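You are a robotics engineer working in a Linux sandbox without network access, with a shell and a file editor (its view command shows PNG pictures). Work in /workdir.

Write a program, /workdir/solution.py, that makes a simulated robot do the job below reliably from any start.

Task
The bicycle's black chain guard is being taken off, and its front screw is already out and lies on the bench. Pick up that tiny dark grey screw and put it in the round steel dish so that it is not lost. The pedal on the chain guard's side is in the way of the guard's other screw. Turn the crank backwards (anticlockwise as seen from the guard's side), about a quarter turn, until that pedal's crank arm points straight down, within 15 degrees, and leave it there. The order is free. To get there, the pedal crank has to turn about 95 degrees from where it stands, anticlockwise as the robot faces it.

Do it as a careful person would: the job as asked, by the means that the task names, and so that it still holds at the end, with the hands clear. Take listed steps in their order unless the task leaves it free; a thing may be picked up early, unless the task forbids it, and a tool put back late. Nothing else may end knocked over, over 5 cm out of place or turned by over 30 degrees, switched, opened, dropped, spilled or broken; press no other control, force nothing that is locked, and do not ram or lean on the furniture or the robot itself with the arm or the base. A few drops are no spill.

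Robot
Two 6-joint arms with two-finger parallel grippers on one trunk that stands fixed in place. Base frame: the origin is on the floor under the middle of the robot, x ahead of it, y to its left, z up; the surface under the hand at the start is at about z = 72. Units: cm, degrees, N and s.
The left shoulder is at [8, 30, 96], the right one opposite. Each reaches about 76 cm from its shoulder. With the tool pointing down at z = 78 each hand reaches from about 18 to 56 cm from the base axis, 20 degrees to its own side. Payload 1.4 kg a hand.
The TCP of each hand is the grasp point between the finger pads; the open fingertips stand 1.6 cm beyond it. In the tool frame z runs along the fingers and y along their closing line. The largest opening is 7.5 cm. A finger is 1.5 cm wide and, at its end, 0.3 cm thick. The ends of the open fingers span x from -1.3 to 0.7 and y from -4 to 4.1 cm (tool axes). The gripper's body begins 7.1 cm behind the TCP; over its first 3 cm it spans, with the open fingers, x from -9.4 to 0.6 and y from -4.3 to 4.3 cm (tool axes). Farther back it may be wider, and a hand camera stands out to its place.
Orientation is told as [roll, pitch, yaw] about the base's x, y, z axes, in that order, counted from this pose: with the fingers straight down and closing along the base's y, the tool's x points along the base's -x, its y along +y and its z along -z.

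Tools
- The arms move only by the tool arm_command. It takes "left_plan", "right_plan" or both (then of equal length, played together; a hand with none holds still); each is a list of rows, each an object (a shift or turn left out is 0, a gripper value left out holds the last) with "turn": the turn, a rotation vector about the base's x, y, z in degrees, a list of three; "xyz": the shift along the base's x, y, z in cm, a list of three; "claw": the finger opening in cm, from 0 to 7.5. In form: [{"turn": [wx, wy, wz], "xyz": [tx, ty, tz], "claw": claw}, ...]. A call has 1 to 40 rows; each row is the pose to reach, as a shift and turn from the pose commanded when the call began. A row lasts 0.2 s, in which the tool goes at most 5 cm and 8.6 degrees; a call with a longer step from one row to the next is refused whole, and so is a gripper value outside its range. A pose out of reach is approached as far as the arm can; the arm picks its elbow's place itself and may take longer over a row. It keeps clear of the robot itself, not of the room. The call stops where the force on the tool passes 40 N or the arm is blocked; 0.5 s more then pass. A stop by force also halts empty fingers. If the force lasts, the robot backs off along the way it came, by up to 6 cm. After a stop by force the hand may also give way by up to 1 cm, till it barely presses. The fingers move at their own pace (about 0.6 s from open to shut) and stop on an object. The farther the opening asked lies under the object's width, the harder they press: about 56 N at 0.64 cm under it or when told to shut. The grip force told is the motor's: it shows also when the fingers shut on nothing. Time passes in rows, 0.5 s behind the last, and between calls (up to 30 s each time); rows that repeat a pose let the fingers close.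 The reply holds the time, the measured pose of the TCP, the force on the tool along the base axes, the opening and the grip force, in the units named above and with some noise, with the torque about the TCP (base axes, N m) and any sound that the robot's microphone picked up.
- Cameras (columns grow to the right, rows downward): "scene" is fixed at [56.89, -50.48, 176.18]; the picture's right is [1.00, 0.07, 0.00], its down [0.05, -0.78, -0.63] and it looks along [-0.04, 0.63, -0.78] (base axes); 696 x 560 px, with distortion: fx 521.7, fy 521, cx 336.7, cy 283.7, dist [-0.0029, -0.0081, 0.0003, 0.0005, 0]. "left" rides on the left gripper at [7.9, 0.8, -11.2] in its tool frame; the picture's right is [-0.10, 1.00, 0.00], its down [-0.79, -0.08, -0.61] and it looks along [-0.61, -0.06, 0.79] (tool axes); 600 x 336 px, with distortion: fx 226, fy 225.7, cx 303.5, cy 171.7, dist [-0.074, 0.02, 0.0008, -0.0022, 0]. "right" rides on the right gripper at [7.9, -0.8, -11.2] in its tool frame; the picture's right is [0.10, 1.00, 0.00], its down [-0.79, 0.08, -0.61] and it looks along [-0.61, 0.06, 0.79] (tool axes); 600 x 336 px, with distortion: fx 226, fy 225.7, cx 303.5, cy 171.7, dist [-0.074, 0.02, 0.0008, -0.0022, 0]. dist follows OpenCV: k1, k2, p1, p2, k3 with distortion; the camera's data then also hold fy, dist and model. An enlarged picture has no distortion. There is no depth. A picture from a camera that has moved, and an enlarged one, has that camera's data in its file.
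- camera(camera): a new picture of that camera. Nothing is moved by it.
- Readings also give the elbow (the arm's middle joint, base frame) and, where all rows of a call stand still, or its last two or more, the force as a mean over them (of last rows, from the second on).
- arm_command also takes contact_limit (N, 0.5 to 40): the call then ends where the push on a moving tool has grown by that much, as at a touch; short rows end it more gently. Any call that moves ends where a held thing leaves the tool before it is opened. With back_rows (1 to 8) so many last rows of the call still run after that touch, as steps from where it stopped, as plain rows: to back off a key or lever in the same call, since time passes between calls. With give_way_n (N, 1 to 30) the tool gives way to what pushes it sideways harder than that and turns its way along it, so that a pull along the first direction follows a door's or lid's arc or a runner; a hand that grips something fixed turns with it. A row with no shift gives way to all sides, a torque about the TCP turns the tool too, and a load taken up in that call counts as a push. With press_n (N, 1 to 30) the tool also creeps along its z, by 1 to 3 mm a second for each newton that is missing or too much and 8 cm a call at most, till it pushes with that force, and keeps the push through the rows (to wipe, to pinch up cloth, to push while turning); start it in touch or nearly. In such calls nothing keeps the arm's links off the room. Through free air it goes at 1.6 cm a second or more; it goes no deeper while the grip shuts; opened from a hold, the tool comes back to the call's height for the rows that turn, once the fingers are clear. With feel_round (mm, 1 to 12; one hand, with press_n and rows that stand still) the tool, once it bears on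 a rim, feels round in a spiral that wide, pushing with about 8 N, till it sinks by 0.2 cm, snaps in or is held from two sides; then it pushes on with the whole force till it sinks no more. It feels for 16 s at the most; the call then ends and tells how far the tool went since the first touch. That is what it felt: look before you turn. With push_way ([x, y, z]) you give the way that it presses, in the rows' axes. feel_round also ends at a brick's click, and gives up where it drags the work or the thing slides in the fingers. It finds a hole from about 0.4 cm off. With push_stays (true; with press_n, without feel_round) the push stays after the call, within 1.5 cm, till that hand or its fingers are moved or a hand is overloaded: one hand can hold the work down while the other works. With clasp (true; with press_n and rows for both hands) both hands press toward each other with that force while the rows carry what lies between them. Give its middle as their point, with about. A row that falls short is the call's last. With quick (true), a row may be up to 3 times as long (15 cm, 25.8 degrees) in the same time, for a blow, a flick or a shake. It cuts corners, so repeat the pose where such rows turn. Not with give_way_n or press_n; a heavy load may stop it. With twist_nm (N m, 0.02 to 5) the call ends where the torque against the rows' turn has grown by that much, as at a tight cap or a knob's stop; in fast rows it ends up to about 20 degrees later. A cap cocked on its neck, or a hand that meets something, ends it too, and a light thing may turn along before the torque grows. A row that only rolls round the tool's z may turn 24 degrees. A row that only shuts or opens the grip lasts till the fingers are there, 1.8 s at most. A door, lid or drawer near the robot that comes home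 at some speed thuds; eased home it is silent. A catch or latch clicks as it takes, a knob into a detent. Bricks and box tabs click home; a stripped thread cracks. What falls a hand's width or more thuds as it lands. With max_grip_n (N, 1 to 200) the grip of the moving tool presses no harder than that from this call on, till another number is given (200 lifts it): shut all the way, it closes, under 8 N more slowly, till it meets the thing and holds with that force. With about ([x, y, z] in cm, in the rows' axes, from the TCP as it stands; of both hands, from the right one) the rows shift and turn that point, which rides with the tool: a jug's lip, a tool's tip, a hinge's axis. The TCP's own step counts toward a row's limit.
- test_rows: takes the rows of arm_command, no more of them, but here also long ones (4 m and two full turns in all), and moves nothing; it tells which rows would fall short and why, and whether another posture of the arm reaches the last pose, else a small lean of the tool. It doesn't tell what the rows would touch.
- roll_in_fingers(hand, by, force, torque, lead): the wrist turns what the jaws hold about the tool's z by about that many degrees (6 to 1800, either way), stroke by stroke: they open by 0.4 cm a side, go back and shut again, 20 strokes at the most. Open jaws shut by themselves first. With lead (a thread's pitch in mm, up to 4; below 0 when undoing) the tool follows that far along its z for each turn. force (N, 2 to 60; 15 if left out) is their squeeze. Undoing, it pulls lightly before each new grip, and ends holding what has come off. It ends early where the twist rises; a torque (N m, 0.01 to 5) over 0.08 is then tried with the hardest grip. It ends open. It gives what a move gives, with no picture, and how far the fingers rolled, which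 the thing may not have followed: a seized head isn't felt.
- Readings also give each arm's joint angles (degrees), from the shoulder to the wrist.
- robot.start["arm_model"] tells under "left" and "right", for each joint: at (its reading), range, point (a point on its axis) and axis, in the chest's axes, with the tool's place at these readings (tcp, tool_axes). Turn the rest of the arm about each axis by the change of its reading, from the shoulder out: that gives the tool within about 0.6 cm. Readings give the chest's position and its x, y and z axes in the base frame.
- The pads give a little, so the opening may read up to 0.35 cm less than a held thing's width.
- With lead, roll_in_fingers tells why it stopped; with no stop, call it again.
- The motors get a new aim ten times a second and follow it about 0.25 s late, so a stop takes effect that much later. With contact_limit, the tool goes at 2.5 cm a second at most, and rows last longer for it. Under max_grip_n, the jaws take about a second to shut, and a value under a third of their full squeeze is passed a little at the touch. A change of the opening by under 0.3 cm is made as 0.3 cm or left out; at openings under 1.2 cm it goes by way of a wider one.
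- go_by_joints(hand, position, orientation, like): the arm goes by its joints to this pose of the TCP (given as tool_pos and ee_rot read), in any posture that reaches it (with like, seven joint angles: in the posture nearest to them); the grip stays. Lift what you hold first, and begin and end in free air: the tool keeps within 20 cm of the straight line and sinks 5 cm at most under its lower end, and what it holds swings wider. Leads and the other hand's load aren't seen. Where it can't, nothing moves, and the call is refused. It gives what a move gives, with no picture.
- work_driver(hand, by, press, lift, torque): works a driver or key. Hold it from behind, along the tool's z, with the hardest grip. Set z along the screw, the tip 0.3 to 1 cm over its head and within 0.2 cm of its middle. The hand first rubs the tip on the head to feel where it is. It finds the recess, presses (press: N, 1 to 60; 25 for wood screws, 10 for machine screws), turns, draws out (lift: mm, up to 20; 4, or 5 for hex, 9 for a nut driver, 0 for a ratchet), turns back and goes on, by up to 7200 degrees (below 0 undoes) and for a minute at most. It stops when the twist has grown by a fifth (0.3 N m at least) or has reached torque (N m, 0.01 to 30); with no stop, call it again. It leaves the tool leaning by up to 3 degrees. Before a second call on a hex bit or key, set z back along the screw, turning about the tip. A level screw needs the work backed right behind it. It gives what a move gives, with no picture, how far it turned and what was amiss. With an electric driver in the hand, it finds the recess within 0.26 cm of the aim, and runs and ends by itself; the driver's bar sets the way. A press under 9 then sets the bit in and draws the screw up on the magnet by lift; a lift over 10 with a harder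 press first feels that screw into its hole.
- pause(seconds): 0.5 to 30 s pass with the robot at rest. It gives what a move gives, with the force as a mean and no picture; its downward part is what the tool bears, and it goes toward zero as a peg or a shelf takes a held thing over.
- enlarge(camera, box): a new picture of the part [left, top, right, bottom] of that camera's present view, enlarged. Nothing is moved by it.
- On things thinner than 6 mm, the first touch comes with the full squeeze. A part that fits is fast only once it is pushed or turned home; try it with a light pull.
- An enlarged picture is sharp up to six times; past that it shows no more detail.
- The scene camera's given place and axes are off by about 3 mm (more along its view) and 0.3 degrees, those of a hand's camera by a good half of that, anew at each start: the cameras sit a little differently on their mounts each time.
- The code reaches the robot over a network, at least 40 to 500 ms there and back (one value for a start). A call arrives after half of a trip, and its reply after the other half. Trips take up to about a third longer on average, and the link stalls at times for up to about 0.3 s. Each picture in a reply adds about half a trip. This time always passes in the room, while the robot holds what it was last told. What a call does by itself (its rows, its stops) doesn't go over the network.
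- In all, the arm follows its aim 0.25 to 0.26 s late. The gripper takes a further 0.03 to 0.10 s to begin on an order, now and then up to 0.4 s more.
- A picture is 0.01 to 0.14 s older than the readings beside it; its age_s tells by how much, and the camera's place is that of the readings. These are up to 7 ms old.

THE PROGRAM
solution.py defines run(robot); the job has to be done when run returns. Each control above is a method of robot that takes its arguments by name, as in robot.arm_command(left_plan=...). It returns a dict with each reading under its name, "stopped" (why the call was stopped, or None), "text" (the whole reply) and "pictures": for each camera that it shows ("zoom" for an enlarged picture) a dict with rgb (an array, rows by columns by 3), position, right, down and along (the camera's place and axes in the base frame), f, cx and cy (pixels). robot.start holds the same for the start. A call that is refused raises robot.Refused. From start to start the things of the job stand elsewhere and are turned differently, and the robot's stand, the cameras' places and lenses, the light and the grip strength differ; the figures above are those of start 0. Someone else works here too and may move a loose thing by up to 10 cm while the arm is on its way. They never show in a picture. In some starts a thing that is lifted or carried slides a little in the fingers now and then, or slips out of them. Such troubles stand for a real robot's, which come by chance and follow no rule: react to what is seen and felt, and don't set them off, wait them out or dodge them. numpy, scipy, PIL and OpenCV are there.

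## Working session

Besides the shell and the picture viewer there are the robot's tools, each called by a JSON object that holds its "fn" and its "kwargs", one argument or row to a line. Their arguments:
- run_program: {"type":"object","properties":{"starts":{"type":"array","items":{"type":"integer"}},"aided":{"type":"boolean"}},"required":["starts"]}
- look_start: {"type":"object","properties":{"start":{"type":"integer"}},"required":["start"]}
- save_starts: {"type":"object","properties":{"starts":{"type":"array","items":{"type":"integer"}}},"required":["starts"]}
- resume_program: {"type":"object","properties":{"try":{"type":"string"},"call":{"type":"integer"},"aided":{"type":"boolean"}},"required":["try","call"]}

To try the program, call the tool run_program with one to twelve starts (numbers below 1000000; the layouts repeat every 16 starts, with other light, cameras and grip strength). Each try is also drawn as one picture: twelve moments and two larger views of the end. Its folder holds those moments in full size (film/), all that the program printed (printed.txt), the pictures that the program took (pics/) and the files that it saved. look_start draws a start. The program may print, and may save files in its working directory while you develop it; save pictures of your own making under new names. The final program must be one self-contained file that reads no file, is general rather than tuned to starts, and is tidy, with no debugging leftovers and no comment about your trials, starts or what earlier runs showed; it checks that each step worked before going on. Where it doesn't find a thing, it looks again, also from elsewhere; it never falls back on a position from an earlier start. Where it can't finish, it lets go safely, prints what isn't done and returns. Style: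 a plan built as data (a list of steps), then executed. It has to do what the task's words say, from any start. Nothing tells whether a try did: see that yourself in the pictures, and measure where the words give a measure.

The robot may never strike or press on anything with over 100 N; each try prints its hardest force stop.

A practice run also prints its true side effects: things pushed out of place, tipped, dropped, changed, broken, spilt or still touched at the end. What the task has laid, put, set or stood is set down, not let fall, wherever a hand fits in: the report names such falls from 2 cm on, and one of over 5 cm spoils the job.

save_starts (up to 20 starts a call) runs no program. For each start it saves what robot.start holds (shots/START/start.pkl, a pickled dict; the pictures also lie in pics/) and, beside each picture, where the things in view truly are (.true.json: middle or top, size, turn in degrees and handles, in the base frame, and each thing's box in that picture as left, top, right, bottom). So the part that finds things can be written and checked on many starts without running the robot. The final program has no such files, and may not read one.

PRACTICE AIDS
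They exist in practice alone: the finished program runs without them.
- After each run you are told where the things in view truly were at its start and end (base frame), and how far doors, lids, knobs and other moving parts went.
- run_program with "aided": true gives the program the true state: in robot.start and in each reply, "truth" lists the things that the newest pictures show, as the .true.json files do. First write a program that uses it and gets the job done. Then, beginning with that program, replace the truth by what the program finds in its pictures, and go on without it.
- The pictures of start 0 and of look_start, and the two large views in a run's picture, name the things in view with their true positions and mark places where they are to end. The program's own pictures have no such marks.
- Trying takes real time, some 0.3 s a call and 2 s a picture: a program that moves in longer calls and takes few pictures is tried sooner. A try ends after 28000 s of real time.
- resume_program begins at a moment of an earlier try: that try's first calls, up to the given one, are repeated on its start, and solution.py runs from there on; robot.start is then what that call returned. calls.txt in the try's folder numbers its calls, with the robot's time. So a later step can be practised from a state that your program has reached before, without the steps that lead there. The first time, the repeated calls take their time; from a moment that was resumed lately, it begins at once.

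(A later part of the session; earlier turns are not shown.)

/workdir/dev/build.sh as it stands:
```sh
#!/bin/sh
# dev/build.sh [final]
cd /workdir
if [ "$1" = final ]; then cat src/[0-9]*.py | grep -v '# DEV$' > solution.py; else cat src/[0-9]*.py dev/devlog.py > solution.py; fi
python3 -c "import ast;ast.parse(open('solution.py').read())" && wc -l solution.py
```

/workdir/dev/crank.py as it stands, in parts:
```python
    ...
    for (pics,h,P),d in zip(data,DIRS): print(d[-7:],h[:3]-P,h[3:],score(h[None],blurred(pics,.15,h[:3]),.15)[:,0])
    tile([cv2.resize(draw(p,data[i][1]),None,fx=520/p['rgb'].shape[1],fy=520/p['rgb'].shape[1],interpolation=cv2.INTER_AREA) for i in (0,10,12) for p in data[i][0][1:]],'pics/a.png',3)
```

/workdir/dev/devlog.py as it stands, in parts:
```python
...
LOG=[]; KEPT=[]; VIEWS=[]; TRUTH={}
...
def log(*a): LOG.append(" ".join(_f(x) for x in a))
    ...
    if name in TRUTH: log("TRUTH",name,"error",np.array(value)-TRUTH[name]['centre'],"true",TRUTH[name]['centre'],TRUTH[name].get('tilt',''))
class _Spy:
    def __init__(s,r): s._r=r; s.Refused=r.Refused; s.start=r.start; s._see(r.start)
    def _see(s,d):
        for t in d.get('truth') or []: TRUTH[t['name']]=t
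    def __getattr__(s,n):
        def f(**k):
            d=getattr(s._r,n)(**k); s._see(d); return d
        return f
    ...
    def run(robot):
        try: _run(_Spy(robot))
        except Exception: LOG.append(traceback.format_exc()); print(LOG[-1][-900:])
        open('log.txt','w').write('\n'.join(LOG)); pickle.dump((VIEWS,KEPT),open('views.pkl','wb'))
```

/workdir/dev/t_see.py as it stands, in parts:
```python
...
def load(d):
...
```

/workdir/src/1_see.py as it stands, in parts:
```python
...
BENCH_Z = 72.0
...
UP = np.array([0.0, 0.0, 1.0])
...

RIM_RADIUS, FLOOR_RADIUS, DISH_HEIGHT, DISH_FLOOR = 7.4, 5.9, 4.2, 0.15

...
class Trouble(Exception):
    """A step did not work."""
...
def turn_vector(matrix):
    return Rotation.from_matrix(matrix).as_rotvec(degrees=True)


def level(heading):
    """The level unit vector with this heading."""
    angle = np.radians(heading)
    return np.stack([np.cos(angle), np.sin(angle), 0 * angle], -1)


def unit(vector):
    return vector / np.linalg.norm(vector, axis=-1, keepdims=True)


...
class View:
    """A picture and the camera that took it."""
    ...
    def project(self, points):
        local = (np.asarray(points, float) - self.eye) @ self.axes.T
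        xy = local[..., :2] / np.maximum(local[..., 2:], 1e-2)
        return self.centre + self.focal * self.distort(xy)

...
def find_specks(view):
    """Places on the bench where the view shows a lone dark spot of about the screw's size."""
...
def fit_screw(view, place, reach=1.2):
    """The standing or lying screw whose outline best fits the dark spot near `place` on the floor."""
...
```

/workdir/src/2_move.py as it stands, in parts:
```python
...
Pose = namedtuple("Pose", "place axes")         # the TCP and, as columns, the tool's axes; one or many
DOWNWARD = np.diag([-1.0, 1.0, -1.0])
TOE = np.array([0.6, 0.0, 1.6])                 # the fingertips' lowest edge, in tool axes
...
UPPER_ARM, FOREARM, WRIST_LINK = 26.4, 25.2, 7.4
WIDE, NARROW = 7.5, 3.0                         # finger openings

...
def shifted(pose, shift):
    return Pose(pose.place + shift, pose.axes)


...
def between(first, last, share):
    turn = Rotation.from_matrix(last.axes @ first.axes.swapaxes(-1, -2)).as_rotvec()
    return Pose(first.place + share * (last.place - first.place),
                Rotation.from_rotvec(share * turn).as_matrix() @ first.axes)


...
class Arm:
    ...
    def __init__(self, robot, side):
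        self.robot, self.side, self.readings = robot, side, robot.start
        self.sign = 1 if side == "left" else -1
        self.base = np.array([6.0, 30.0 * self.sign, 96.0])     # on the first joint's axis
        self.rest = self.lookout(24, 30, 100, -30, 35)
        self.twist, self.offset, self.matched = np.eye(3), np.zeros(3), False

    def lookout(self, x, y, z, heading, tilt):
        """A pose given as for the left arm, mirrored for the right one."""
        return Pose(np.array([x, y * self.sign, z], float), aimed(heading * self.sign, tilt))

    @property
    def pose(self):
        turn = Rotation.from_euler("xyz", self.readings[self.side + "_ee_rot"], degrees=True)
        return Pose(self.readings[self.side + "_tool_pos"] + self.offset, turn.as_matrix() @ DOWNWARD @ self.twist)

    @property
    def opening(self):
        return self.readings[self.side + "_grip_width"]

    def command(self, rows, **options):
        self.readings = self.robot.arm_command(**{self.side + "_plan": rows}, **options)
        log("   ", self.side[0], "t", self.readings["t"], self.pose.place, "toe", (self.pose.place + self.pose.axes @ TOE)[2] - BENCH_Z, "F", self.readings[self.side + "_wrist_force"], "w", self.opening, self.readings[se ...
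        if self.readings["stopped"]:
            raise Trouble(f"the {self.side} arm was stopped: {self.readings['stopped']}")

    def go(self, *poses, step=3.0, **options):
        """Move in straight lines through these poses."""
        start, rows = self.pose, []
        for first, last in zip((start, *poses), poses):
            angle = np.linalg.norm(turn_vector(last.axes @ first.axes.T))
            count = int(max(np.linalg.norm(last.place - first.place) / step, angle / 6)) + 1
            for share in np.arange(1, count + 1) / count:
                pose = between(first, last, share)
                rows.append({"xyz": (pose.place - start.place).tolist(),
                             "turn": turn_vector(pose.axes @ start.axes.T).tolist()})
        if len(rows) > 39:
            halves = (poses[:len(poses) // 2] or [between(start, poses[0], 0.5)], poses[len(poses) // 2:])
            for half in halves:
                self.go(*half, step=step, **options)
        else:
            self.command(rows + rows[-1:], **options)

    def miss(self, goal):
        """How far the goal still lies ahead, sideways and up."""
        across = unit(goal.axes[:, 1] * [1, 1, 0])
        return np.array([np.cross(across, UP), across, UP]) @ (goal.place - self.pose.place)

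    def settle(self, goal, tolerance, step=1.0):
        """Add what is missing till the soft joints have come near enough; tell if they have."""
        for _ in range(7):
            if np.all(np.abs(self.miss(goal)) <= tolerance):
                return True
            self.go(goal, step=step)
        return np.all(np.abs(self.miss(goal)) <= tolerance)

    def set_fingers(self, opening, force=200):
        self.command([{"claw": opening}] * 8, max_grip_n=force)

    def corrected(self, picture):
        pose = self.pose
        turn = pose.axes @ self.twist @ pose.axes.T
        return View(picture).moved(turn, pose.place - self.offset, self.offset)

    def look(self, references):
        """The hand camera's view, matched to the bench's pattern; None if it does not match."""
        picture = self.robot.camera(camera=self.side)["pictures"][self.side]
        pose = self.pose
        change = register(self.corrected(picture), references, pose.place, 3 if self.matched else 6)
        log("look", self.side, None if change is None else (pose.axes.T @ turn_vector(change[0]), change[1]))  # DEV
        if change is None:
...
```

{"fn": "run_program", "kwargs": {
  "starts": [0],
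  "aided": true
}}

```text
start 0: the program ran to its end; ended at 170 s after 132 calls; force stops 0; side effects: none; picture: runs/007_start0/film.png
truly, at the start (base frame, cm): front guard screw middle [59.3, 2.3, 72.7], turned -46.0 degrees; steel parts dish middle [62.1, -12.5, 74.1], turned -16.0 degrees; pedal crank middle [73.4, 0.1, 105.8], turned to 44.0 degrees (shut 0.0, open 360.0); flat screwdriver middle [48.4, -39.6, 73.1], turned -60.0 degrees; right pedal middle [59.8, 18.0, 107.1], turned to -0.0 degrees (shut 0.0, open 360.0); brown rag middle [72.2, 36.2, 73.5], its own corners [[77.3, 38.5, 72.1], [74.8, 46.2, 72.0], [70.0, 37.9, 72.1], [78.1, 31.1, 72.1]], 25% lying open; bicycle stand middle [74.9, 48.4, 88.6], turned to -0.0 degrees (shut 0.0, open 72.0); stand catch middle [66.8, 53.6, 109.1], turned to -0.0 degrees (shut 0.0, open 90.0); rear brake stirrup middle [74.5, 14.6, 105.3], slid to -0.0 (shut 0.0, open 0.4); rear sprocket middle [70.2, 50.2, 111.2], turned to 105.5 degrees (shut 0.0, open 360.0); chain guard middle [69.5, 14.0, 111.3], turned -90.0 degrees
truly, at the end (base frame, cm): front guard screw middle [62.2, -12.2, 74.1], turned -72.0 degrees; steel parts dish middle [61.8, -12.6, 74.1], turned -15.0 degrees; pedal crank middle [73.4, 0.1, 105.8], turned to -48.1 degrees (shut 0.0, open 360.0); flat screwdriver middle [48.4, -39.6, 73.1], turned -60.0 degrees
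truly, parts that move: pedal crank turns from 0 (shut) to 360 (open) degrees: 44 at the start, -48.1 to 44 on the way, -48.1 at the end; right pedal turns from 0 (shut) to 360 (open) degrees: -0 at the start, -0 to 91.9 on the way, 91.9 at the end; bicycle stand turns from 0 (shut) to 72 (open) degrees: -0 at the start, -0 to -0 on the way, -0 at the end; stand catch turns from 0 (shut) to 90 (open) degrees: -0 at the start, -0 to -0 on the way, -0 at the end; rear brake stirrup slides from 0 (shut) to 4 (open) mm: -0 at the start, -0 to -0 on the way, -0 at the end; rear sprocket turns from 0 (shut) to 360 (open) degrees: 105.5 at the start, 102.1 to 105.5 on the way, 102.1 at the end; long brake rod slides from -1 (shut) to 5 (open) mm: -0 at the start, -0 to -0 on the way, -0 at the end; front guard bracket turns from 0 (shut) to 0 (open) degrees: -0 at the start, -0 to -0 on the way, -0 at the end
Trying to put the screw in the dish: the screw is not seen in the dish.
The screw is in the dish and the crank points down.
```

```bash
cd /workdir && cut -c1-230 runs/007_start0/log.txt | grep -v "view "
```

```text
STEP get_clear
STEP map_bench
 l t 2.40 [ 24.29 30.1 100.01] toe 26.36 F [2.70 -0.60 0.20] w 7.50 0.20 q 128.50  
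 r t 4.70 [ 24.19 -30.22 100.3 ] toe 26.65 F [3.60 1.70 3.40] w 7.50 0.10 q 127.70  
 l t 5.90 [23.93 29.97 99.98] toe 26.33 F [0.60 0.10 0.30] w 7.50 0.00 q 128.60  
 r t 6.90 [ 23.79 -30.04 99.85] toe 26.19 F [1.00 0.20 2.20] w 7.50 0.10 q 128.90  
look left [[-1.94 0.74 -1.75] [-0.74 0.58 0.29]]
look right [[-1.08 0.9 0.04] [ 0.59 0.31 -0.39]]
STEP locate_crank
 l t 11.20 [ 31.84 25.78 121.9 ] toe 48.35 F [-1.40 0.40 -5.00] w 7.50 0.00 q 62.20  
 r t 13.80 [ 32.26 -19.75 121.7 ] toe 48.15 F [-2.00 -0.10 -4.70] w 7.50 0.00 q 60.30  
look left [[-0.26 -0.95 -0.22] [-0.13 -0.08 0.02]]
look right [[ 0.72 0.58 -0.52] [-0.22 -0.39 -0.1 ]]
cranks [[ 60.09 18.43 106.91 -0.64 3.41 33.85] [ 60.06 18.29 107.14 -0.51 4.4 41.64] [ 60.1 18.11 107.3 -0.16 4.94 62.12]] [71.38 70.53 71.98 53.8 52.01 58.1 ]
cranks [[ 60.08 18.29 107.11 -0.71 3.99 37.99] [ 60.05 18.29 107.12 -0.69 4.16 38.48]] [69.08 69.04 66.63]
cranks [[ 60.07 18.22 107.13 -0.74 3.84 38.38]] [55.22 55.21]
crank [ 60.07 18.22 107.13 -0.74 3.84 38.38] [20.01 20.08 15.13]
TRUTH right pedal error [0.27 0.22 0.03] true [59.80 18.00 107.10] 
STEP get_clear
STEP locate_screw
 l t 21.10 [ 23.89 29.87 100.38] toe 26.72 F [0.70 -0.80 2.90] w 7.50 0.10 q 127.10  
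 r t 23.70 [ 23.9 -29.88 100.18] toe 26.52 F [-0.70 2.80 -1.40] w 7.50 0.00 q 127.80  
look left [[0.27 1.03 0.21] [0.21 0.07 0.04]]
look right [[-0.77 -0.6 0.48] [0.19 0.34 0.09]]
dish 62.60 -12.20 [0.74 0.72 0.51 0.65 0.5 0.55] [0.49 0.40 0.50 0.59 0.39 0.66]
fit [[59.78 2.78 72. ] [59.78 2.23 72.53] 270 0.77] standing 0.73 contrast 0.66 #k0
fit [[ 43.48 -31.62 72. ] [ 43.62 -31.09 72.53] 75 0.66] standing 0.53 contrast 0.37 #k1
fit [[42.24 18.39 72. ] [42.78 18.54 72.53] 15 0.70] standing 0.48 contrast 0.26 #k2
fit [[47.4 7.53 72. ] [46.92 7.8 72.53] 150 0.48] standing 0.30 contrast 0.22 #k3
fit [[44.31 6.37 72. ] [43.76 6.37 72.53] 180 0.80] standing 0.58 contrast 0.21 #k4
fit [[59.79 2.76 72. ] [59.79 2.21 72.53] 270 0.83] standing 0.80 contrast 0.61 #k5
fit [[47.75 7.16 72. ] [47.36 7.55 72.53] 135 0.48] standing 0.32 contrast 0.22 #k6
fit [[60.27 2.24 72. ] [60.75 1.96 72.53] 330 0.84] standing 0.83 contrast 0.74 #k7
fit [[46.94 7.84 72. ] [47.42 7.57 72.53] 330 0.63] standing 0.62 contrast 0.29 #k8
fit [[43.5 19.17 72. ] [42.97 19.31 72.53] 165 0.82] standing 0.77 contrast 0.28 #k9
fit [[ 36.64 -26.93 72. ] [ 36.64 -27.48 72.53] 270 0.57] standing 0.46 contrast 0.47 #k10
fit [[ 46.25 -50.45 72. ] [ 46.39 -49.92 72.53] 75 0.73] standing 0.45 contrast 0.20 #k11
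fit [[50.94 15.26 72. ] [50.41 15.4 72.53] 165 0.79] standing 0.67 contrast 0.30 #k12
fit [[51.13 19.7 72. ] [50.74 19.31 72.53] 225 0.81] standing 0.53 contrast 0.27 #k13
fit [[59.65 2.62 72. ] [59.65 2.62 73.3 ] None 0.89] standing 0.89 contrast 0.66 #k14
fit [[ 47.96 -38.84 72. ] [ 47.48 -38.56 72.53] 150 0.80] standing 0.68 contrast 0.46 #k15
fit [[49.77 17.32 72. ] [49.77 17.32 73.3 ] None 0.58] standing 0.58 contrast 0.22 #k16
fit [[51.08 2.99 72. ] [51.47 2.6 72.53] 315 0.58] standing 0.28 contrast 0.25 #k17
fit [[ 36.43 -28.75 72. ] [ 36.04 -28.36 72.53] 135 0.62] standing 0.49 contrast 0.53 #k18
fit [[51.81 22.21 72. ] [51.67 21.68 72.53] 255 0.52] standing 0.28 contrast 0.23 #k19
fit [[53.36 2.44 72. ] [53.74 2.05 72.53] 315 0.50] standing 0.30 contrast 0.24 #k20
fit [[59.74 2.35 72. ] [59.74 2.35 73.3 ] None 0.86] standing 0.86 contrast 0.65 #k21
fit [[59.88 2.57 72. ] [59.88 2.57 73.3 ] None 0.87] standing 0.87 contrast 0.71 #k22
fit [[59.71 2.73 72. ] [59.71 2.73 73.3 ] None 0.92] standing 0.92 contrast 0.70 #k23
fit [[ 51.11 -43.05 72. ] [ 51.11 -43.05 73.3 ] None 0.59] standing 0.59 contrast 0.47 #k24
fit [[ 47.89 -38.84 72. ] [ 47.41 -38.56 72.53] 150 0.81] standing 0.69 contrast 0.59 #k25
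fit [[51.16 14.58 72. ] [50.61 14.58 72.53] 180 0.65] standing 0.53 contrast 0.22 #k26
fit [[51.02 15.22 72. ] [50.49 15.36 72.53] 165 0.76] standing 0.65 contrast 0.26 #k27
fit [[50.76 14.74 72. ] [51.23 14.46 72.53] 330 0.56] standing 0.33 contrast 0.23 #k28
specks [[59.65 2.62 72. ] [ 47.96 -38.84 72. ] [50.94 15.26 72. ] [ 43.48 -31.62 72. ] [ 36.43 -28.75 72. ]] [0.70 0.16 0]
TRUTH steel parts dish error [ 0.5 0.3 -2.1] true [62.10 -12.50 74.10] 0
TRUTH front guard screw error [0.41 0.43 0.6 ] true [59.30 2.30 72.70] 0
STEP plan_pick
pinch left [59.71 2.73 73.3 ] swing 0.00 tilt 35.00 rating 1.94 bend 43.17 room 4.94
pinch left [ 62.6 -12.2 73.3] swing -80.00 tilt 10.00 rating -inf bend 0.00 room -1.70
pinch right [59.71 2.73 73.3 ] swing 0.00 tilt 40.00 rating 1.91 bend 47.42 room 3.67
pinch right [ 62.6 -12.2 73.3] swing -16.00 tilt 35.00 rating 1.94 bend 53.19 room 3.38
STEP approach_screw
 l t 31.50 [24.01 30.03 99.9 ] toe 26.25 F [0.80 -0.40 2.30] w 7.50 0.10 q 129.40  
 r t 32.50 [ 24. -29.94 100.07] toe 26.42 F [1.60 -1.90 2.60] w 7.50 0.10 q 128.20  
 r t 34.80 [ 23.99 -29.94 100.07] toe 26.42 F [1.60 0.00 1.00] w 3.03 0.00 q 128.30  
 r t 38.80 [55.53 0.2 82.94] toe 9.34 F [0.30 -1.40 -0.50] w 3.03 0.00 q 79.10  
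look right [[ 1.3 1.22 -1.02] [ 0.4 -0.74 -0.31]]
dish 62.40 -12.20 [0.41 0.7 ] [0.31 0.49]
TRUTH steel parts dish error [ 0.3 0.3 -2.1] true [62.10 -12.50 74.10] 0
fit [[59.6 2.46 72. ] [59.6 2.46 73.3 ] None 0.92] standing 0.92 contrast 0.66 #k29
TRUTH front guard screw error [0.3 0.16 0.6 ] true [59.30 2.30 72.70] 0
STEP straddle_screw
 r t 43.00 [59.17 1.97 76.94] toe 3.32 F [-5.70 -3.10 0.40] w 3.03 0.00 q 63.90  
look right [[0.23 0.07 0.04] [ 0.06 -0.08 -0.01]]
fit [[59.59 2.46 72. ] [59.59 2.46 73.3 ] None 0.92] standing 0.92 contrast 0.69 #k30
TRUTH front guard screw error [0.29 0.16 0.6 ] true [59.30 2.30 72.70] 0
 r t 45.90 [59.23 2.28 76.32] toe 2.71 F [-2.40 -1.80 2.00] w 3.03 0.10 q 63.50  
 r t 46.90 [59.29 2.28 76.07] toe 2.46 F [-0.40 -0.10 1.10] w 3.03 0.10 q 63.90  
look right [[-0.01 -0. -0.04] [-0.03 0.06 -0. ]]
fit [[59.5 2.4 72. ] [59.5 2.4 73.3] None 0.90] standing 0.90 contrast 0.71 #k31
TRUTH front guard screw error [0.2 0.1 0.6] true [59.30 2.30 72.70] 0
 r t 50.00 [58.68 1.92 73.73] toe 0.11 F [-4.70 -2.40 2.40] w 3.03 0.20 q 66.60  
 r t 51.10 [58.89 2.07 73.83] toe 0.21 F [-7.40 -4.30 1.90] w 3.03 0.10 q 64.90  
 r t 52.00 [58.98 2.11 73.74] toe 0.13 F [0.90 2.40 2.90] w 3.03 0.10 q 65.80  
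 r t 53.00 [58.97 2.1 73.78] toe 0.17 F [4.20 3.20 -1.20] w 3.03 0.00 q 65.70  
 r t 54.00 [58.98 1.89 73.76] toe 0.15 F [-0.90 -0.20 -0.60] w 3.03 0.00 q 66.10  
 r t 55.00 [58.68 1.9 73.8 ] toe 0.18 F [2.30 0.70 -2.90] w 3.03 0.00 q 65.70  
 r t 56.00 [58.61 1.83 73.88] toe 0.25 F [-1.50 -0.40 -0.80] w 3.03 0.10 q 65.20  
look right [[-0.05 0.04 0.05] [-0.05 0.04 -0.08]]
fit [[59.83 2.69 72. ] [59.83 2.69 73.3 ] None 0.84] standing 0.84 contrast 0.77 #k32
TRUTH front guard screw error [0.53 0.39 0.6 ] true [59.30 2.30 72.70] 0
miss [0.83 0.03 0.26]
 r t 58.60 [59.51 2.57 75.13] toe 1.53 F [-4.10 -2.20 1.40] w 3.03 0.10 q 63.00  
 r t 59.80 [59.56 2.58 74.91] toe 1.31 F [-1.30 -0.60 1.80] w 3.03 0.10 q 63.10  
 r t 60.80 [59.13 2.3 73.62] toe 0.00 F [-4.10 -2.10 1.50] w 3.03 0.00 q 63.40  
 r t 61.70 [59.14 2.26 73.66] toe 0.04 F [-2.60 -0.40 0.20] w 3.03 0.10 q 63.20  
 r t 62.70 [59.16 2.21 73.67] toe 0.05 F [-4.90 -2.20 1.10] w 3.03 0.10 q 63.20  
 r t 63.60 [59.19 2.31 73.71] toe 0.10 F [5.30 3.80 -1.30] w 3.03 0.10 q 63.30  
 r t 64.60 [59.19 2.3 73.72] toe 0.10 F [4.30 2.60 -1.40] w 3.03 0.10 q 63.30  
STEP lift_screw
 r t 68.10 [59.11 2.21 73.74] toe 0.13 F [5.20 3.70 -0.10] w 0.87 34.40 q 63.70  
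 r t 70.30 [59.04 2.15 80.05] toe 6.43 F [-1.10 -0.30 -2.50] w 0.87 34.40 q 60.40  
 r t 71.20 [59.27 2.31 80.82] toe 7.21 F [6.00 3.10 -2.00] w 0.87 34.20 q 61.10  
STEP carry_screw
pinch right [ 62.4 -12.2 73.3] swing -16.00 tilt 35.00 rating 1.94 bend 57.79 room 3.38
 r t 74.10 [ 61.63 -12.06 80.7 ] toe 7.05 F [3.00 1.60 -2.10] w 0.87 34.20 q 69.70  
look right [[ 0.1 -0.29 -0.57] [-0.22 0.2 0.17]]
dish 62.60 -12.20 [0.63 0.44] [0.34 0.36]
TRUTH steel parts dish error [ 0.5 0.3 -2.1] true [62.10 -12.50 74.10] 0
STEP set_screw_down
 r t 77.10 [ 61.67 -12.26 80.18] toe 6.53 F [-4.70 -1.90 1.50] w 0.87 34.00 q 69.70  
 r t 78.30 [ 61.7 -12.22 78.58] toe 4.92 F [-7.30 -2.50 1.50] w 0.87 34.30 q 69.00  
 r t 80.00 [ 62.42 -11.98 75.04] toe 1.39 F [-2.10 -0.50 3.40] w 0.87 34.10 q 69.50  
 r t 81.20 [ 62.56 -11.91 74.97] toe 1.33 F [4.20 1.60 4.20] w 0.87 34.40 q 70.30  
 r t 82.30 [ 62.55 -11.88 74.94] toe 1.30 F [2.10 1.00 3.80] w 0.87 33.70 q 70.50  
 r t 83.50 [ 62.52 -11.93 74.9 ] toe 1.26 F [2.30 1.10 4.80] w 0.87 34.50 q 70.90  
 r t 84.70 [ 62.31 -11.96 74.87] toe 1.23 F [4.10 1.90 4.50] w 0.87 33.80 q 70.60  
 r t 85.60 [ 62.17 -12.09 74.77] toe 1.12 F [-3.90 -1.60 6.10] w 0.86 34.70 q 70.40  
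 r t 86.60 [ 62.16 -12.08 74.74] toe 1.09 F [-2.40 -0.80 7.90] w 0.87 34.10 q 69.90  
 r t 88.90 [ 62.09 -11.97 74.7 ] toe 1.05 F [1.10 0.60 7.00] w 2.44 0.00 q 70.00  
 r t 90.90 [ 57.42 -13.8 75.05] toe 1.35 F [5.00 2.30 -2.50] w 2.46 0.10 q 72.10  
 r t 93.20 [ 61.18 -12.49 79.91] toe 6.24 F [2.50 0.10 -0.90] w 2.47 0.10 q 66.80  
STEP check_screw
look right [[0.17 0.04 0.19] [ 0.03 -0.09 0.02]]
dish 62.40 -12.40 [0.67 0.43] [0.31 0.27]
TRUTH steel parts dish error [ 0.6 0.2 -2.1] true [61.80 -12.60 74.10] 0
TROUBLE the screw is not seen in the dish
STEP get_clear
 r t 97.30 [ 61.24 -12.58 79.97] toe 6.30 F [2.30 0.80 -2.70] w 2.47 0.10 q 66.80  
 r t 103.00 [ 24.4 -30.18 101.21] toe 27.56 F [0.00 2.20 -2.80] w 2.47 0.00 q 125.30  
STEP locate_screw
 l t 105.00 [ 31.96 16.4 103.84] toe 30.14 F [-2.30 2.90 -4.30] w 7.50 0.00 q 99.50  
 r t 107.00 [ 32.02 -16.13 104.24] toe 30.54 F [-1.50 -2.20 -2.90] w 2.47 0.00 q 98.90  
look left [[-0.06 -2.03 -0.23] [ 0.32 -0.43 0.16]]
look right [[ 0.28 -0.52 0.17] [-0.06 -0.11 0.18]]
dish 62.20 -12.20 [0.77 0.76 0.63 0.61 0.56 0.72] [0.54 0.44 0.62 0.63 0.66 0.69]
fit [[ 62.7 -11.74 72. ] [ 62.7 -11.19 72.53] 90 0.92] standing 0.78 contrast 0.62 #k33
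fit [[ 43.47 -31.66 72. ] [ 43.61 -31.13 72.53] 75 0.65] standing 0.54 contrast 0.37 #k34
fit [[ 68.83 -13.73 72. ] [ 68.69 -14.26 72.53] 255 0.63] standing 0.55 contrast 0.41 #k35
fit [[42.38 18.53 72. ] [42.86 18.8 72.53] 30 0.68] standing 0.40 contrast 0.23 #k36
fit [[ 62.7 -11.73 72. ] [ 62.7 -11.18 72.53] 90 0.90] standing 0.73 contrast 0.65 #k37
fit [[51.13 18.88 72. ] [51.68 18.88 72.53] 0 0.66] standing 0.50 contrast 0.20 #k38
fit [[ 63.92 -12.77 72. ] [ 63.92 -12.77 73.3 ] None 0.73] standing 0.73 contrast 0.64 #k39
fit [[51.18 19.56 72. ] [50.9 19.08 72.53] 240 0.84] standing 0.69 contrast 0.27 #k40
fit [[50.36 15.38 72. ] [50.64 14.91 72.53] 300 0.81] standing 0.68 contrast 0.34 #k41
fit [[ 50.27 -47.03 72. ] [ 50.27 -47.03 73.3 ] None 0.54] standing 0.54 contrast 0.26 #k42
fit [[43.85 18.9 72. ] [43.32 19.04 72.53] 165 0.79] standing 0.60 contrast 0.25 #k43
fit [[43.66 6.96 72. ] [44.05 6.57 72.53] 315 0.84] standing 0.80 contrast 0.24 #k44
fit [[47.21 7.71 72. ] [47.69 7.44 72.53] 330 0.66] standing 0.58 contrast 0.27 #k45
fit [[36.93 5.27 72. ] [37.21 4.79 72.53] 300 0.57] standing 0.53 contrast 0.36 #k46
fit [[ 64.04 -11.67 72. ] [ 64.59 -11.67 72.53] 0 0.85] standing 0.83 contrast 0.66 #k47
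fit [[43.46 6.58 72. ] [43.85 6.19 72.53] 315 0.82] standing 0.59 contrast 0.24 #k48
fit [[44.13 18.38 72. ] [43.58 18.38 72.53] 180 0.75] standing 0.61 contrast 0.28 #k49
fit [[41.8 18.27 72. ] [42.28 18.55 72.53] 30 0.67] standing 0.53 contrast 0.27 #k50
fit [[51.17 3.27 72. ] [51.56 2.88 72.53] 315 0.64] standing 0.41 contrast 0.25 #k51
fit [[43.49 6.57 72. ] [43.88 6.19 72.53] 315 0.82] standing 0.57 contrast 0.23 #k52
fit [[54.06 22.55 72. ] [53.67 22.94 72.53] 135 0.57] standing 0.39 contrast 0.25 #k53
fit [[51. 14.82 72. ] [50.45 14.82 72.53] 180 0.68] standing 0.52 contrast 0.26 #k54
fit [[ 62.73 -11.62 72. ] [ 62.73 -12.17 72.53] 270 0.87] standing 0.72 contrast 0.74 #k55
fit [[ 64.85 -13.42 72. ] [ 65.32 -13.69 72.53] 330 0.79] standing 0.75 contrast 0.70 #k56
fit [[ 64.7 -11.59 72. ] [ 65.23 -11.45 72.53] 15 0.88] standing 0.83 contrast 0.72 #k57
fit [[51.2 14.59 72. ] [50.65 14.59 72.53] 180 0.66] standing 0.52 contrast 0.21 #k58
fit [[50.37 15.44 72. ] [50.64 14.96 72.53] 300 0.80] standing 0.71 contrast 0.32 #k59
fit [[51. 14.83 72. ] [50.45 14.83 72.53] 180 0.71] standing 0.55 contrast 0.27 #k60
fit [[ 43.52 -31.61 72. ] [ 43.66 -31.08 72.53] 75 0.66] standing 0.55 contrast 0.29 #k61
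fit [[ 43.93 -31.84 72. ] [ 44.08 -31.31 72.53] 75 0.68] standing 0.54 contrast 0.60 #k62
fit [[ 44.59 -31.23 72. ] [ 44.04 -31.23 72.53] 180 0.80] standing 0.66 contrast 0.51 #k63
specks [[ 62.7 -11.74 72. ] [50.36 15.38 72. ] [ 43.47 -31.66 72. ] [ 68.83 -13.73 72. ]] [0.58 0.15 0.18]
TRUTH steel parts dish error [ 0.4 0.4 -2.1] true [61.80 -12.60 74.10] 0
TRUTH front guard screw error [ 3.03 0.75 -1.57] true [62.20 -12.20 74.10] 0
STEP get_clear
STEP locate_crank
 l t 115.00 [ 32.25 25.85 121.94] toe 48.39 F [-1.50 -1.10 -4.60] w 7.50 0.10 q 60.00  
 r t 116.90 [ 32.02 -19.59 121.76] toe 48.20 F [-2.60 0.50 -4.90] w 2.47 0.10 q 59.20  
look left [[-0.13 0.98 0.13] [-0.56 0.21 -0.16]]
look right [[-1.18 0.06 0.63] [-0.38 0.46 -0.07]]
cranks [[ 60.18 18.43 107.02 -0.99 3.91 34.45] [ 60.13 18.44 106.94 -0.95 3.2 30.34] [ 60.11 18.22 107.15 -0.62 4.22 52.05]] [73.99 72.98 73.94 54.27 52.05 51.05]
cranks [[ 60.1 18.28 107.11 -0.73 3.99 37.27] [ 60.04 18.3 107.09 -0.73 3.98 37.41]] [71.68 71.58 71.56]
cranks [[ 60.07 18.21 107.1 -0.81 3.52 38.3 ]] [56.98 57. ]
crank [ 60.07 18.21 107.1 -0.81 3.52 38.3 ] [19.97 19.26 17.77]
TRUTH right pedal error [ 0.27 0.21 -0. ] true [59.80 18.00 107.10] 
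STEP grip_pedal
 r t 123.70 [ 23.85 -30.06 100.28] toe 26.62 F [1.90 -0.10 3.90] w 2.47 0.10 q 127.40  
 l t 125.80 [ 31.7 26.06 121.81] toe 48.25 F [-0.70 -0.10 -3.60] w 7.50 0.10 q 60.00  
 l t 129.20 [ 40.93 18.02 106.41] toe 34.06 F [0.20 1.10 1.30] w 7.50 0.10 q 156.30  
 l t 130.60 [ 44.79 17.77 105.58] toe 33.18 F [-4.20 0.80 0.90] w 7.50 0.10 q 149.80  
 l t 134.20 [ 58.09 17.99 106.73] toe 34.38 F [-3.40 0.40 -0.20] w 7.50 0.00 q 121.40  
 l t 138.60 [ 58.11 17.94 106.16] toe 33.79 F [-1.90 -2.40 0.70] w 2.24 26.60 q 121.30  
TRUTH right pedal error [ 0.32 0.46 -0. ] true [59.80 18.00 106.60] 
STEP turn_crank
 l t 145.80 [58.05 0.43 87.62] toe 15.23 F [-1.70 2.60 4.90] w 2.21 26.20 q 105.80  
STEP get_clear
 l t 148.40 [57.89 0.06 87.62] toe 15.26 F [-1.00 1.40 2.00] w 7.50 0.10 q 105.50  
 l t 150.80 [47.52 -0.02 87.08] toe 14.69 F [2.90 -1.40 -2.20] w 7.50 0.10 q 127.40  
 l t 156.30 [ 24.22 29.68 100.31] toe 26.67 F [-0.70 0.00 -3.00] w 7.50 0.00 q 127.60  
STEP check_crank
 l t 158.70 [ 31.85 26.15 122.12] toe 48.57 F [-1.50 1.40 -4.20] w 7.50 0.00 q 59.40  
 r t 161.20 [ 32.09 -20.19 121.67] toe 48.12 F [-1.60 0.10 -6.00] w 2.47 0.10 q 60.60  
look left [[-0.13 0.1 -0.1 ] [-0.01 0.12 0.04]]
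look right [[-0.04 -0.06 0.19] [ 0.04 -0.08 -0.02]]
cranks [[ 60.05 1.13 87.92 -0.82 -87.64 36.9 ] [ 60.01 1.13 87.99 -0.25 -87.43 37.68] [ 60.08 1.25 87.78 0.41 -86.98 55.99]] [108.14 108.16 106.44 92.26 106.33 103.41]
cranks [[ 60.05 1.12 88.03 -0.19 -87.35 37.42] [ 60.03 1.1 87.99 -0.44 -87.62 37.98]] [104.43 104.04 104.38]
cranks [[ 60.03 1.14 88.05 -0.46 -87.73 36.95]] [81.49 81.41]
crank [ 60.03 1.14 88.05 -0.46 -87.73 36.95] [21.26 31.32 28.91]
TRUTH right pedal error [0.33 0.34 0.05] true [59.70 0.80 88.00] 
STEP get_clear
STEP get_clear
STEP rest_arms
 l t 167.70 [ 23.68 30.13 100.25] toe 26.59 F [0.30 -0.30 1.70] w 7.50 0.10 q 127.70  
 r t 170.30 [ 23.93 -29.88 100.26] toe 26.61 F [0.50 -0.30 2.50] w 2.47 0.10 q 127.60  
```

View /workdir/runs/007_start0/film.png

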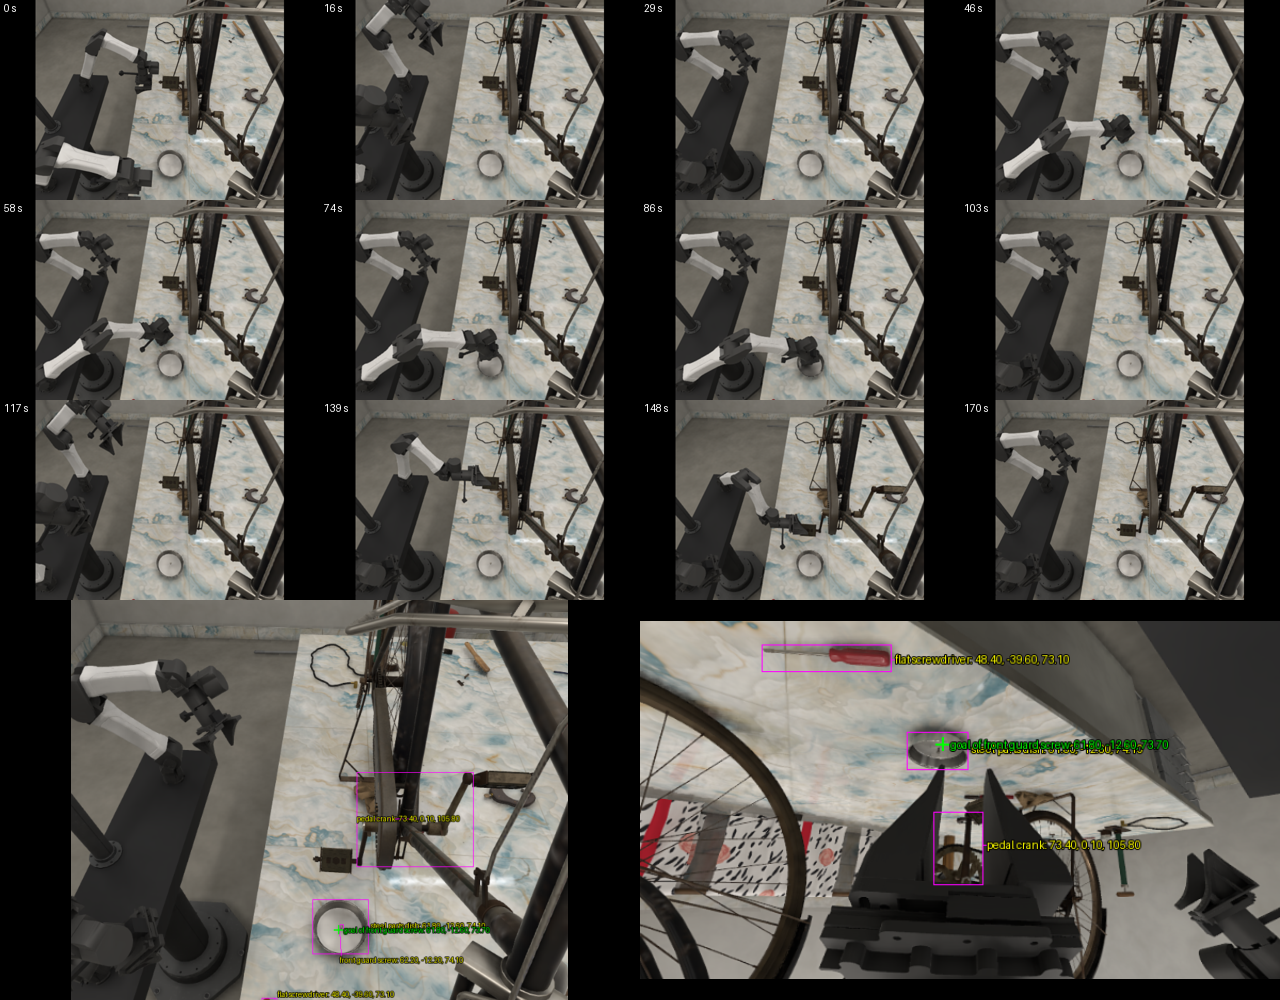

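```bash
cd /workdir && cat > dev/vv.py <<'EOF'
import sys,pickle,cv2,numpy as np
# vv.py rundir cols width items... (v12 = view, k3 = kept, tag name)
d=sys.argv[1]; cols=int(sys.argv[2]); w=int(sys.argv[3]); V,K=pickle.load(open(d+'/views.pkl','rb')); ims=[]
for a in sys.argv[4:]:
    if a[0]=='k' and a[1:].isdigit(): ims.append((a,K[int(a[1:])]))
    elif a[0]=='v' and a[1:].isdigit(): ims.append((a+' '+V[int(a[1:])][0],V[int(a[1:])][1]['rgb']))
    else: ims+=[(f'v{i} {v[0]}',v[1]['rgb']) for i,v in enumerate(V) if v[0]==a]
h=int(w*0.58); out=np.zeros((h*((len(ims)+cols-1)//cols),w*cols,3),np.uint8)
for i,(t,im) in enumerate(ims):
    s=min(w/im.shape[1],h/im.shape[0]); im=cv2.resize(im,None,fx=s,fy=s,interpolation=cv2.INTER_AREA)[:h,:w].copy()
    cv2.putText(im,t,(2,12),0,0.45,(255,0,0),1); y,x=i//cols*h,i%cols*w; out[y:y+im.shape[0],x:x+im.shape[1]]=im
cv2.imwrite('pics/a.png',out[...,::-1])
EOF
grep "view " runs/007_start0/log.txt | tr -s ' \n' ' '; python3 dev/vv.py runs/007_start0 3 460 close check k29 k32 k55 pre in
```

```text
 view 0 left view 1 right view 2 reference view 3 reference view 4 reference view 5 reference view 6 reference view 7 left view 8 right view 9 crank view 10 crank view 11 crank view 12 left view 13 right view 14 survey view 15 survey view 16 survey view 17 survey view 18 right view 19 dish view 20 close view 21 right view 22 close view 23 right view 24 close view 25 right view 26 close view 27 right view 28 dish view 29 right view 30 dish view 31 check view 32 check view 33 left view 34 right view 35 survey view 36 survey view 37 survey view 38 survey view 39 left view 40 right view 41 crank view 42 crank view 43 crank view 44 pre view 45 in view 46 left view 47 right view 48 crank view 49 crank view 50 crank 
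```

View /workdir/pics/a.png

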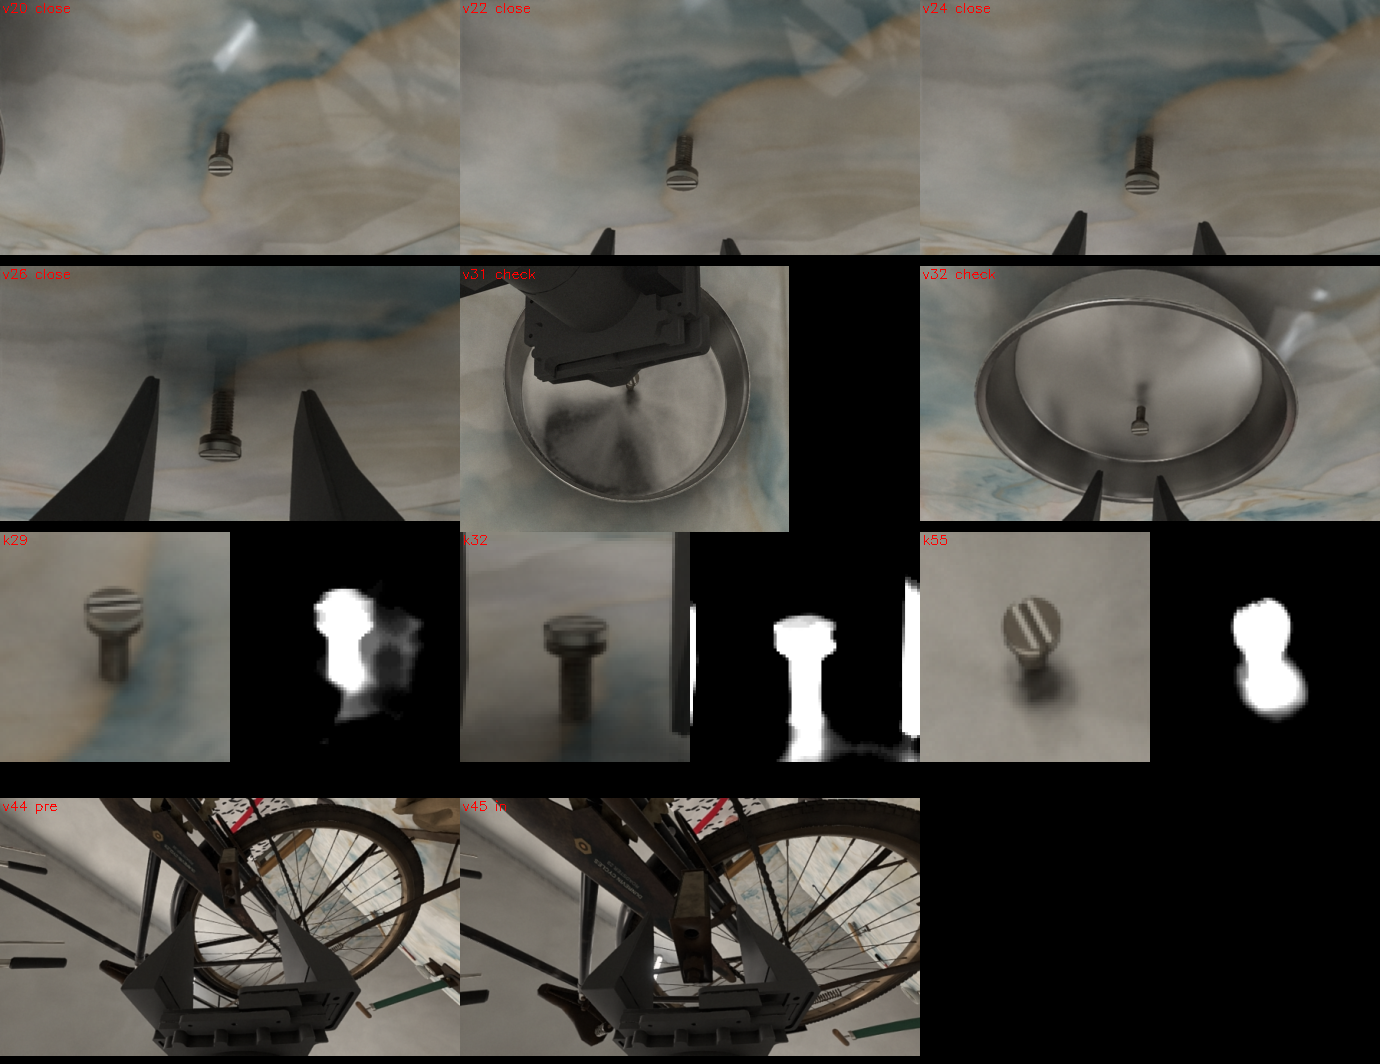

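```bash
cd /workdir && python3 - <<'EOF'
p='/workdir/src/2_move.py'; s=open(p).read()
a=s.index('    @property\n    def pose(self):'); b=s.index('    def set_fingers')
s=s[:a]+'''    @property
    def read_pose(self):
        turn = Rotation.from_euler("xyz", self.readings[self.side + "_ee_rot"], degrees=True)
        return Pose(np.array(self.readings[self.side + "_tool_pos"]), turn.as_matrix() @ DOWNWARD)

    @property
    def pose(self):
        return Pose(self.read_pose.place + self.offset, self.read_pose.axes @ self.twist)

    @property
    def opening(self):
        return self.readings[self.side + "_grip_width"]

    def command(self, rows, end, **options):
        self.readings = self.robot.arm_command(**{self.side + "_plan": rows}, **options)
        self.aim = self.read_pose if self.readings["stopped"] else end
        log_move(self)  # DEV
        if self.readings["stopped"]:
            raise Trouble(f"the {self.side} arm was stopped ({self.readings['stopped']})")

    def go(self, *poses, step=3.0, **options):
        """Move in straight lines through these poses."""
        path = [self.aim]
        for pose in poses:
            first, last = path[-1], Pose(pose.place - self.offset, pose.axes @ self.twist.T)
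            angle = np.linalg.norm(turn_vector(last.axes @ first.axes.T))
            count = int(max(np.linalg.norm(last.place - first.place) / step, angle / 6)) + 1
            path += [between(first, last, share) for share in np.arange(1, count + 1) / count]
        for start in range(1, len(path), 39):
            part = path[start:start + 39]
            self.command([{"xyz": (pose.place - self.aim.place).tolist(),
                           "turn": turn_vector(pose.axes @ self.aim.axes.T).tolist()}
                          for pose in part + part[-1:]], part[-1], **options)

    def miss(self, goal):
        """How far the goal still lies ahead, sideways and up."""
        across = unit(goal.axes[:, 1] * [1, 1, 0])
        return np.array([np.cross(across, UP), across, UP]) @ (goal.place - self.pose.place)

    def nudge(self, goal, step=1.0):
        """Go there, aiming beyond it by as much as the soft joints now trail."""
        self.go(shifted(goal, np.clip(self.aim.place - self.read_pose.place, -MOST_LAG, MOST_LAG)), step=step)

    def settle(self, goal, tolerance, step=1.0):
        """Nudge the hand till it is near enough, ahead, sideways and up; tell if it is."""
        for _ in range(6):
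            self.nudge(goal, step)
            if np.all(np.abs(self.miss(goal)) <= tolerance):
                return True
        return False

'''+s[b:]
s=s.replace('''self.command([{"claw": opening}] * 8, max_grip_n=force)''','''self.command([{"claw": opening}] * 8, self.aim, max_grip_n=force)''')
s=s.replace('''        self.twist, self.offset, self.matched = np.eye(3), np.zeros(3), False
''','''        self.twist, self.offset, self.matched = np.eye(3), np.zeros(3), False
        self.aim = self.read_pose                               # the commanded pose, as it would read
''')
s=s.replace('''WIDE, NARROW =''','''MOST_LAG = np.array([0.8, 0.8, 1.5])            # how far a hand in free air trails its command
WIDE, NARROW =''')
open(p,'w').write(s)

p='/workdir/src/1_see.py'; s=open(p).read()
s=s.replace("7.4, 5.9, 4.2, 0.15","7.4, 5.9, 4.2, 1.35")
open(p,'w').write(s)

p='/workdir/dev/devlog.py'; s=open(p).read()
s=s.replace("class _Spy","""MOVES=[]
def log_move(a):
    r=a.readings; h=a.side; p=a.pose
    MOVES.append((h,tuple(a.aim),tuple(a.read_pose),r[h+'_joint angles'],len(LOG)))
    log(" ",h[0],f"{r['t']:.0f}",p.place,"toe",(p.place+p.axes@TOE)[2]-BENCH_Z,"lag",a.aim.place-a.read_pose.place,"F",np.round(r[h+'_wrist_force']).astype(int),"w",a.opening,r['stopped'] or "",[(k,v) for k,v in r.items() if 'sound' in k] or "")
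class _Spy""")
s=s.replace("pickle.dump((VIEWS,KEPT),open('views.pkl','wb'))","pickle.dump((VIEWS,KEPT),open('views.pkl','wb')); pickle.dump((MOVES,robot.start['arm_model']),open('moves.pkl','wb'))")
open(p,'w').write(s)
EOF
dev/build.sh
cat > dev/lib.py <<'EOF'
import pickle,glob,sys,time,json
exec(open('/workdir/solution.py').read())
def mk(d):
    v=View.__new__(View); v.__dict__.update(d); return v
def views(d):
    V,K=pickle.load(open(d+'/views.pkl','rb')); return [(t,mk(v),None if p is None else Pose(*p),T) for t,v,p,T in V]
def save(im,name='pics/a.png'): cv2.imwrite(name,np.ascontiguousarray(im[...,::-1]))
EOF
cat > dev/t1.py <<'EOF'
exec(open('dev/lib.py').read())
V=views('runs/007_start0'); v=V[32][1]; s=V[31][1]
c=np.array([62.4,-12.4,72]); circ=level(np.arange(0,360,4)); out=[]
for w in (v,s):
    im=w.rgb.copy()
    for r,z,col in((7.4,4.2,(255,0,0)),(6.1,1.35,(0,255,0)),(5.9,0,(0,0,255))):
        for u in w.project(c+r*circ+z*UP): cv2.circle(im,tuple(np.int32(u)),1,col,-1)
    out.append(cv2.resize(im,None,fx=500/im.shape[0],fy=500/im.shape[0]))
    print(find_specks(w)); LOG.clear()
    for p in find_specks(w): fit_screw(w,p+1.35*UP)
    fit_screw(w,np.array([62.6,-11.9,73.35])); print('\n'.join(LOG))
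save(np.hstack(out))
EOF
python3 dev/t1.py
```

```text
1010 solution.py
[array([ 58.12, -17.26,  72.  ])]
fit [[ 59.45 -18.48 73.35] [ 59.45 -18.48 74.65] None 0.71] standing 0.71 contrast 0.47 #k0
fit [[ 62.69 -11.99 73.35] [ 63.24 -11.99 73.88] 0 0.78] standing 0.73 contrast 0.74 #k1
[array([ 70.16, -12.93,  72.  ]), array([ 55.35, -15.26,  72.  ])]
fit [[ 68.88 -12.01 73.35] [ 68.88 -11.46 73.88] 90 0.70] standing 0.64 contrast 0.46 #k2
fit [[ 55.61 -14.07 73.35] [ 55.47 -13.53 73.88] 105 0.67] standing 0.56 contrast 0.43 #k3
fit [[ 62.6 -12.59 73.35] [ 62.46 -12.06 73.88] 105 0.76] standing 0.67 contrast 0.61 #k4
```

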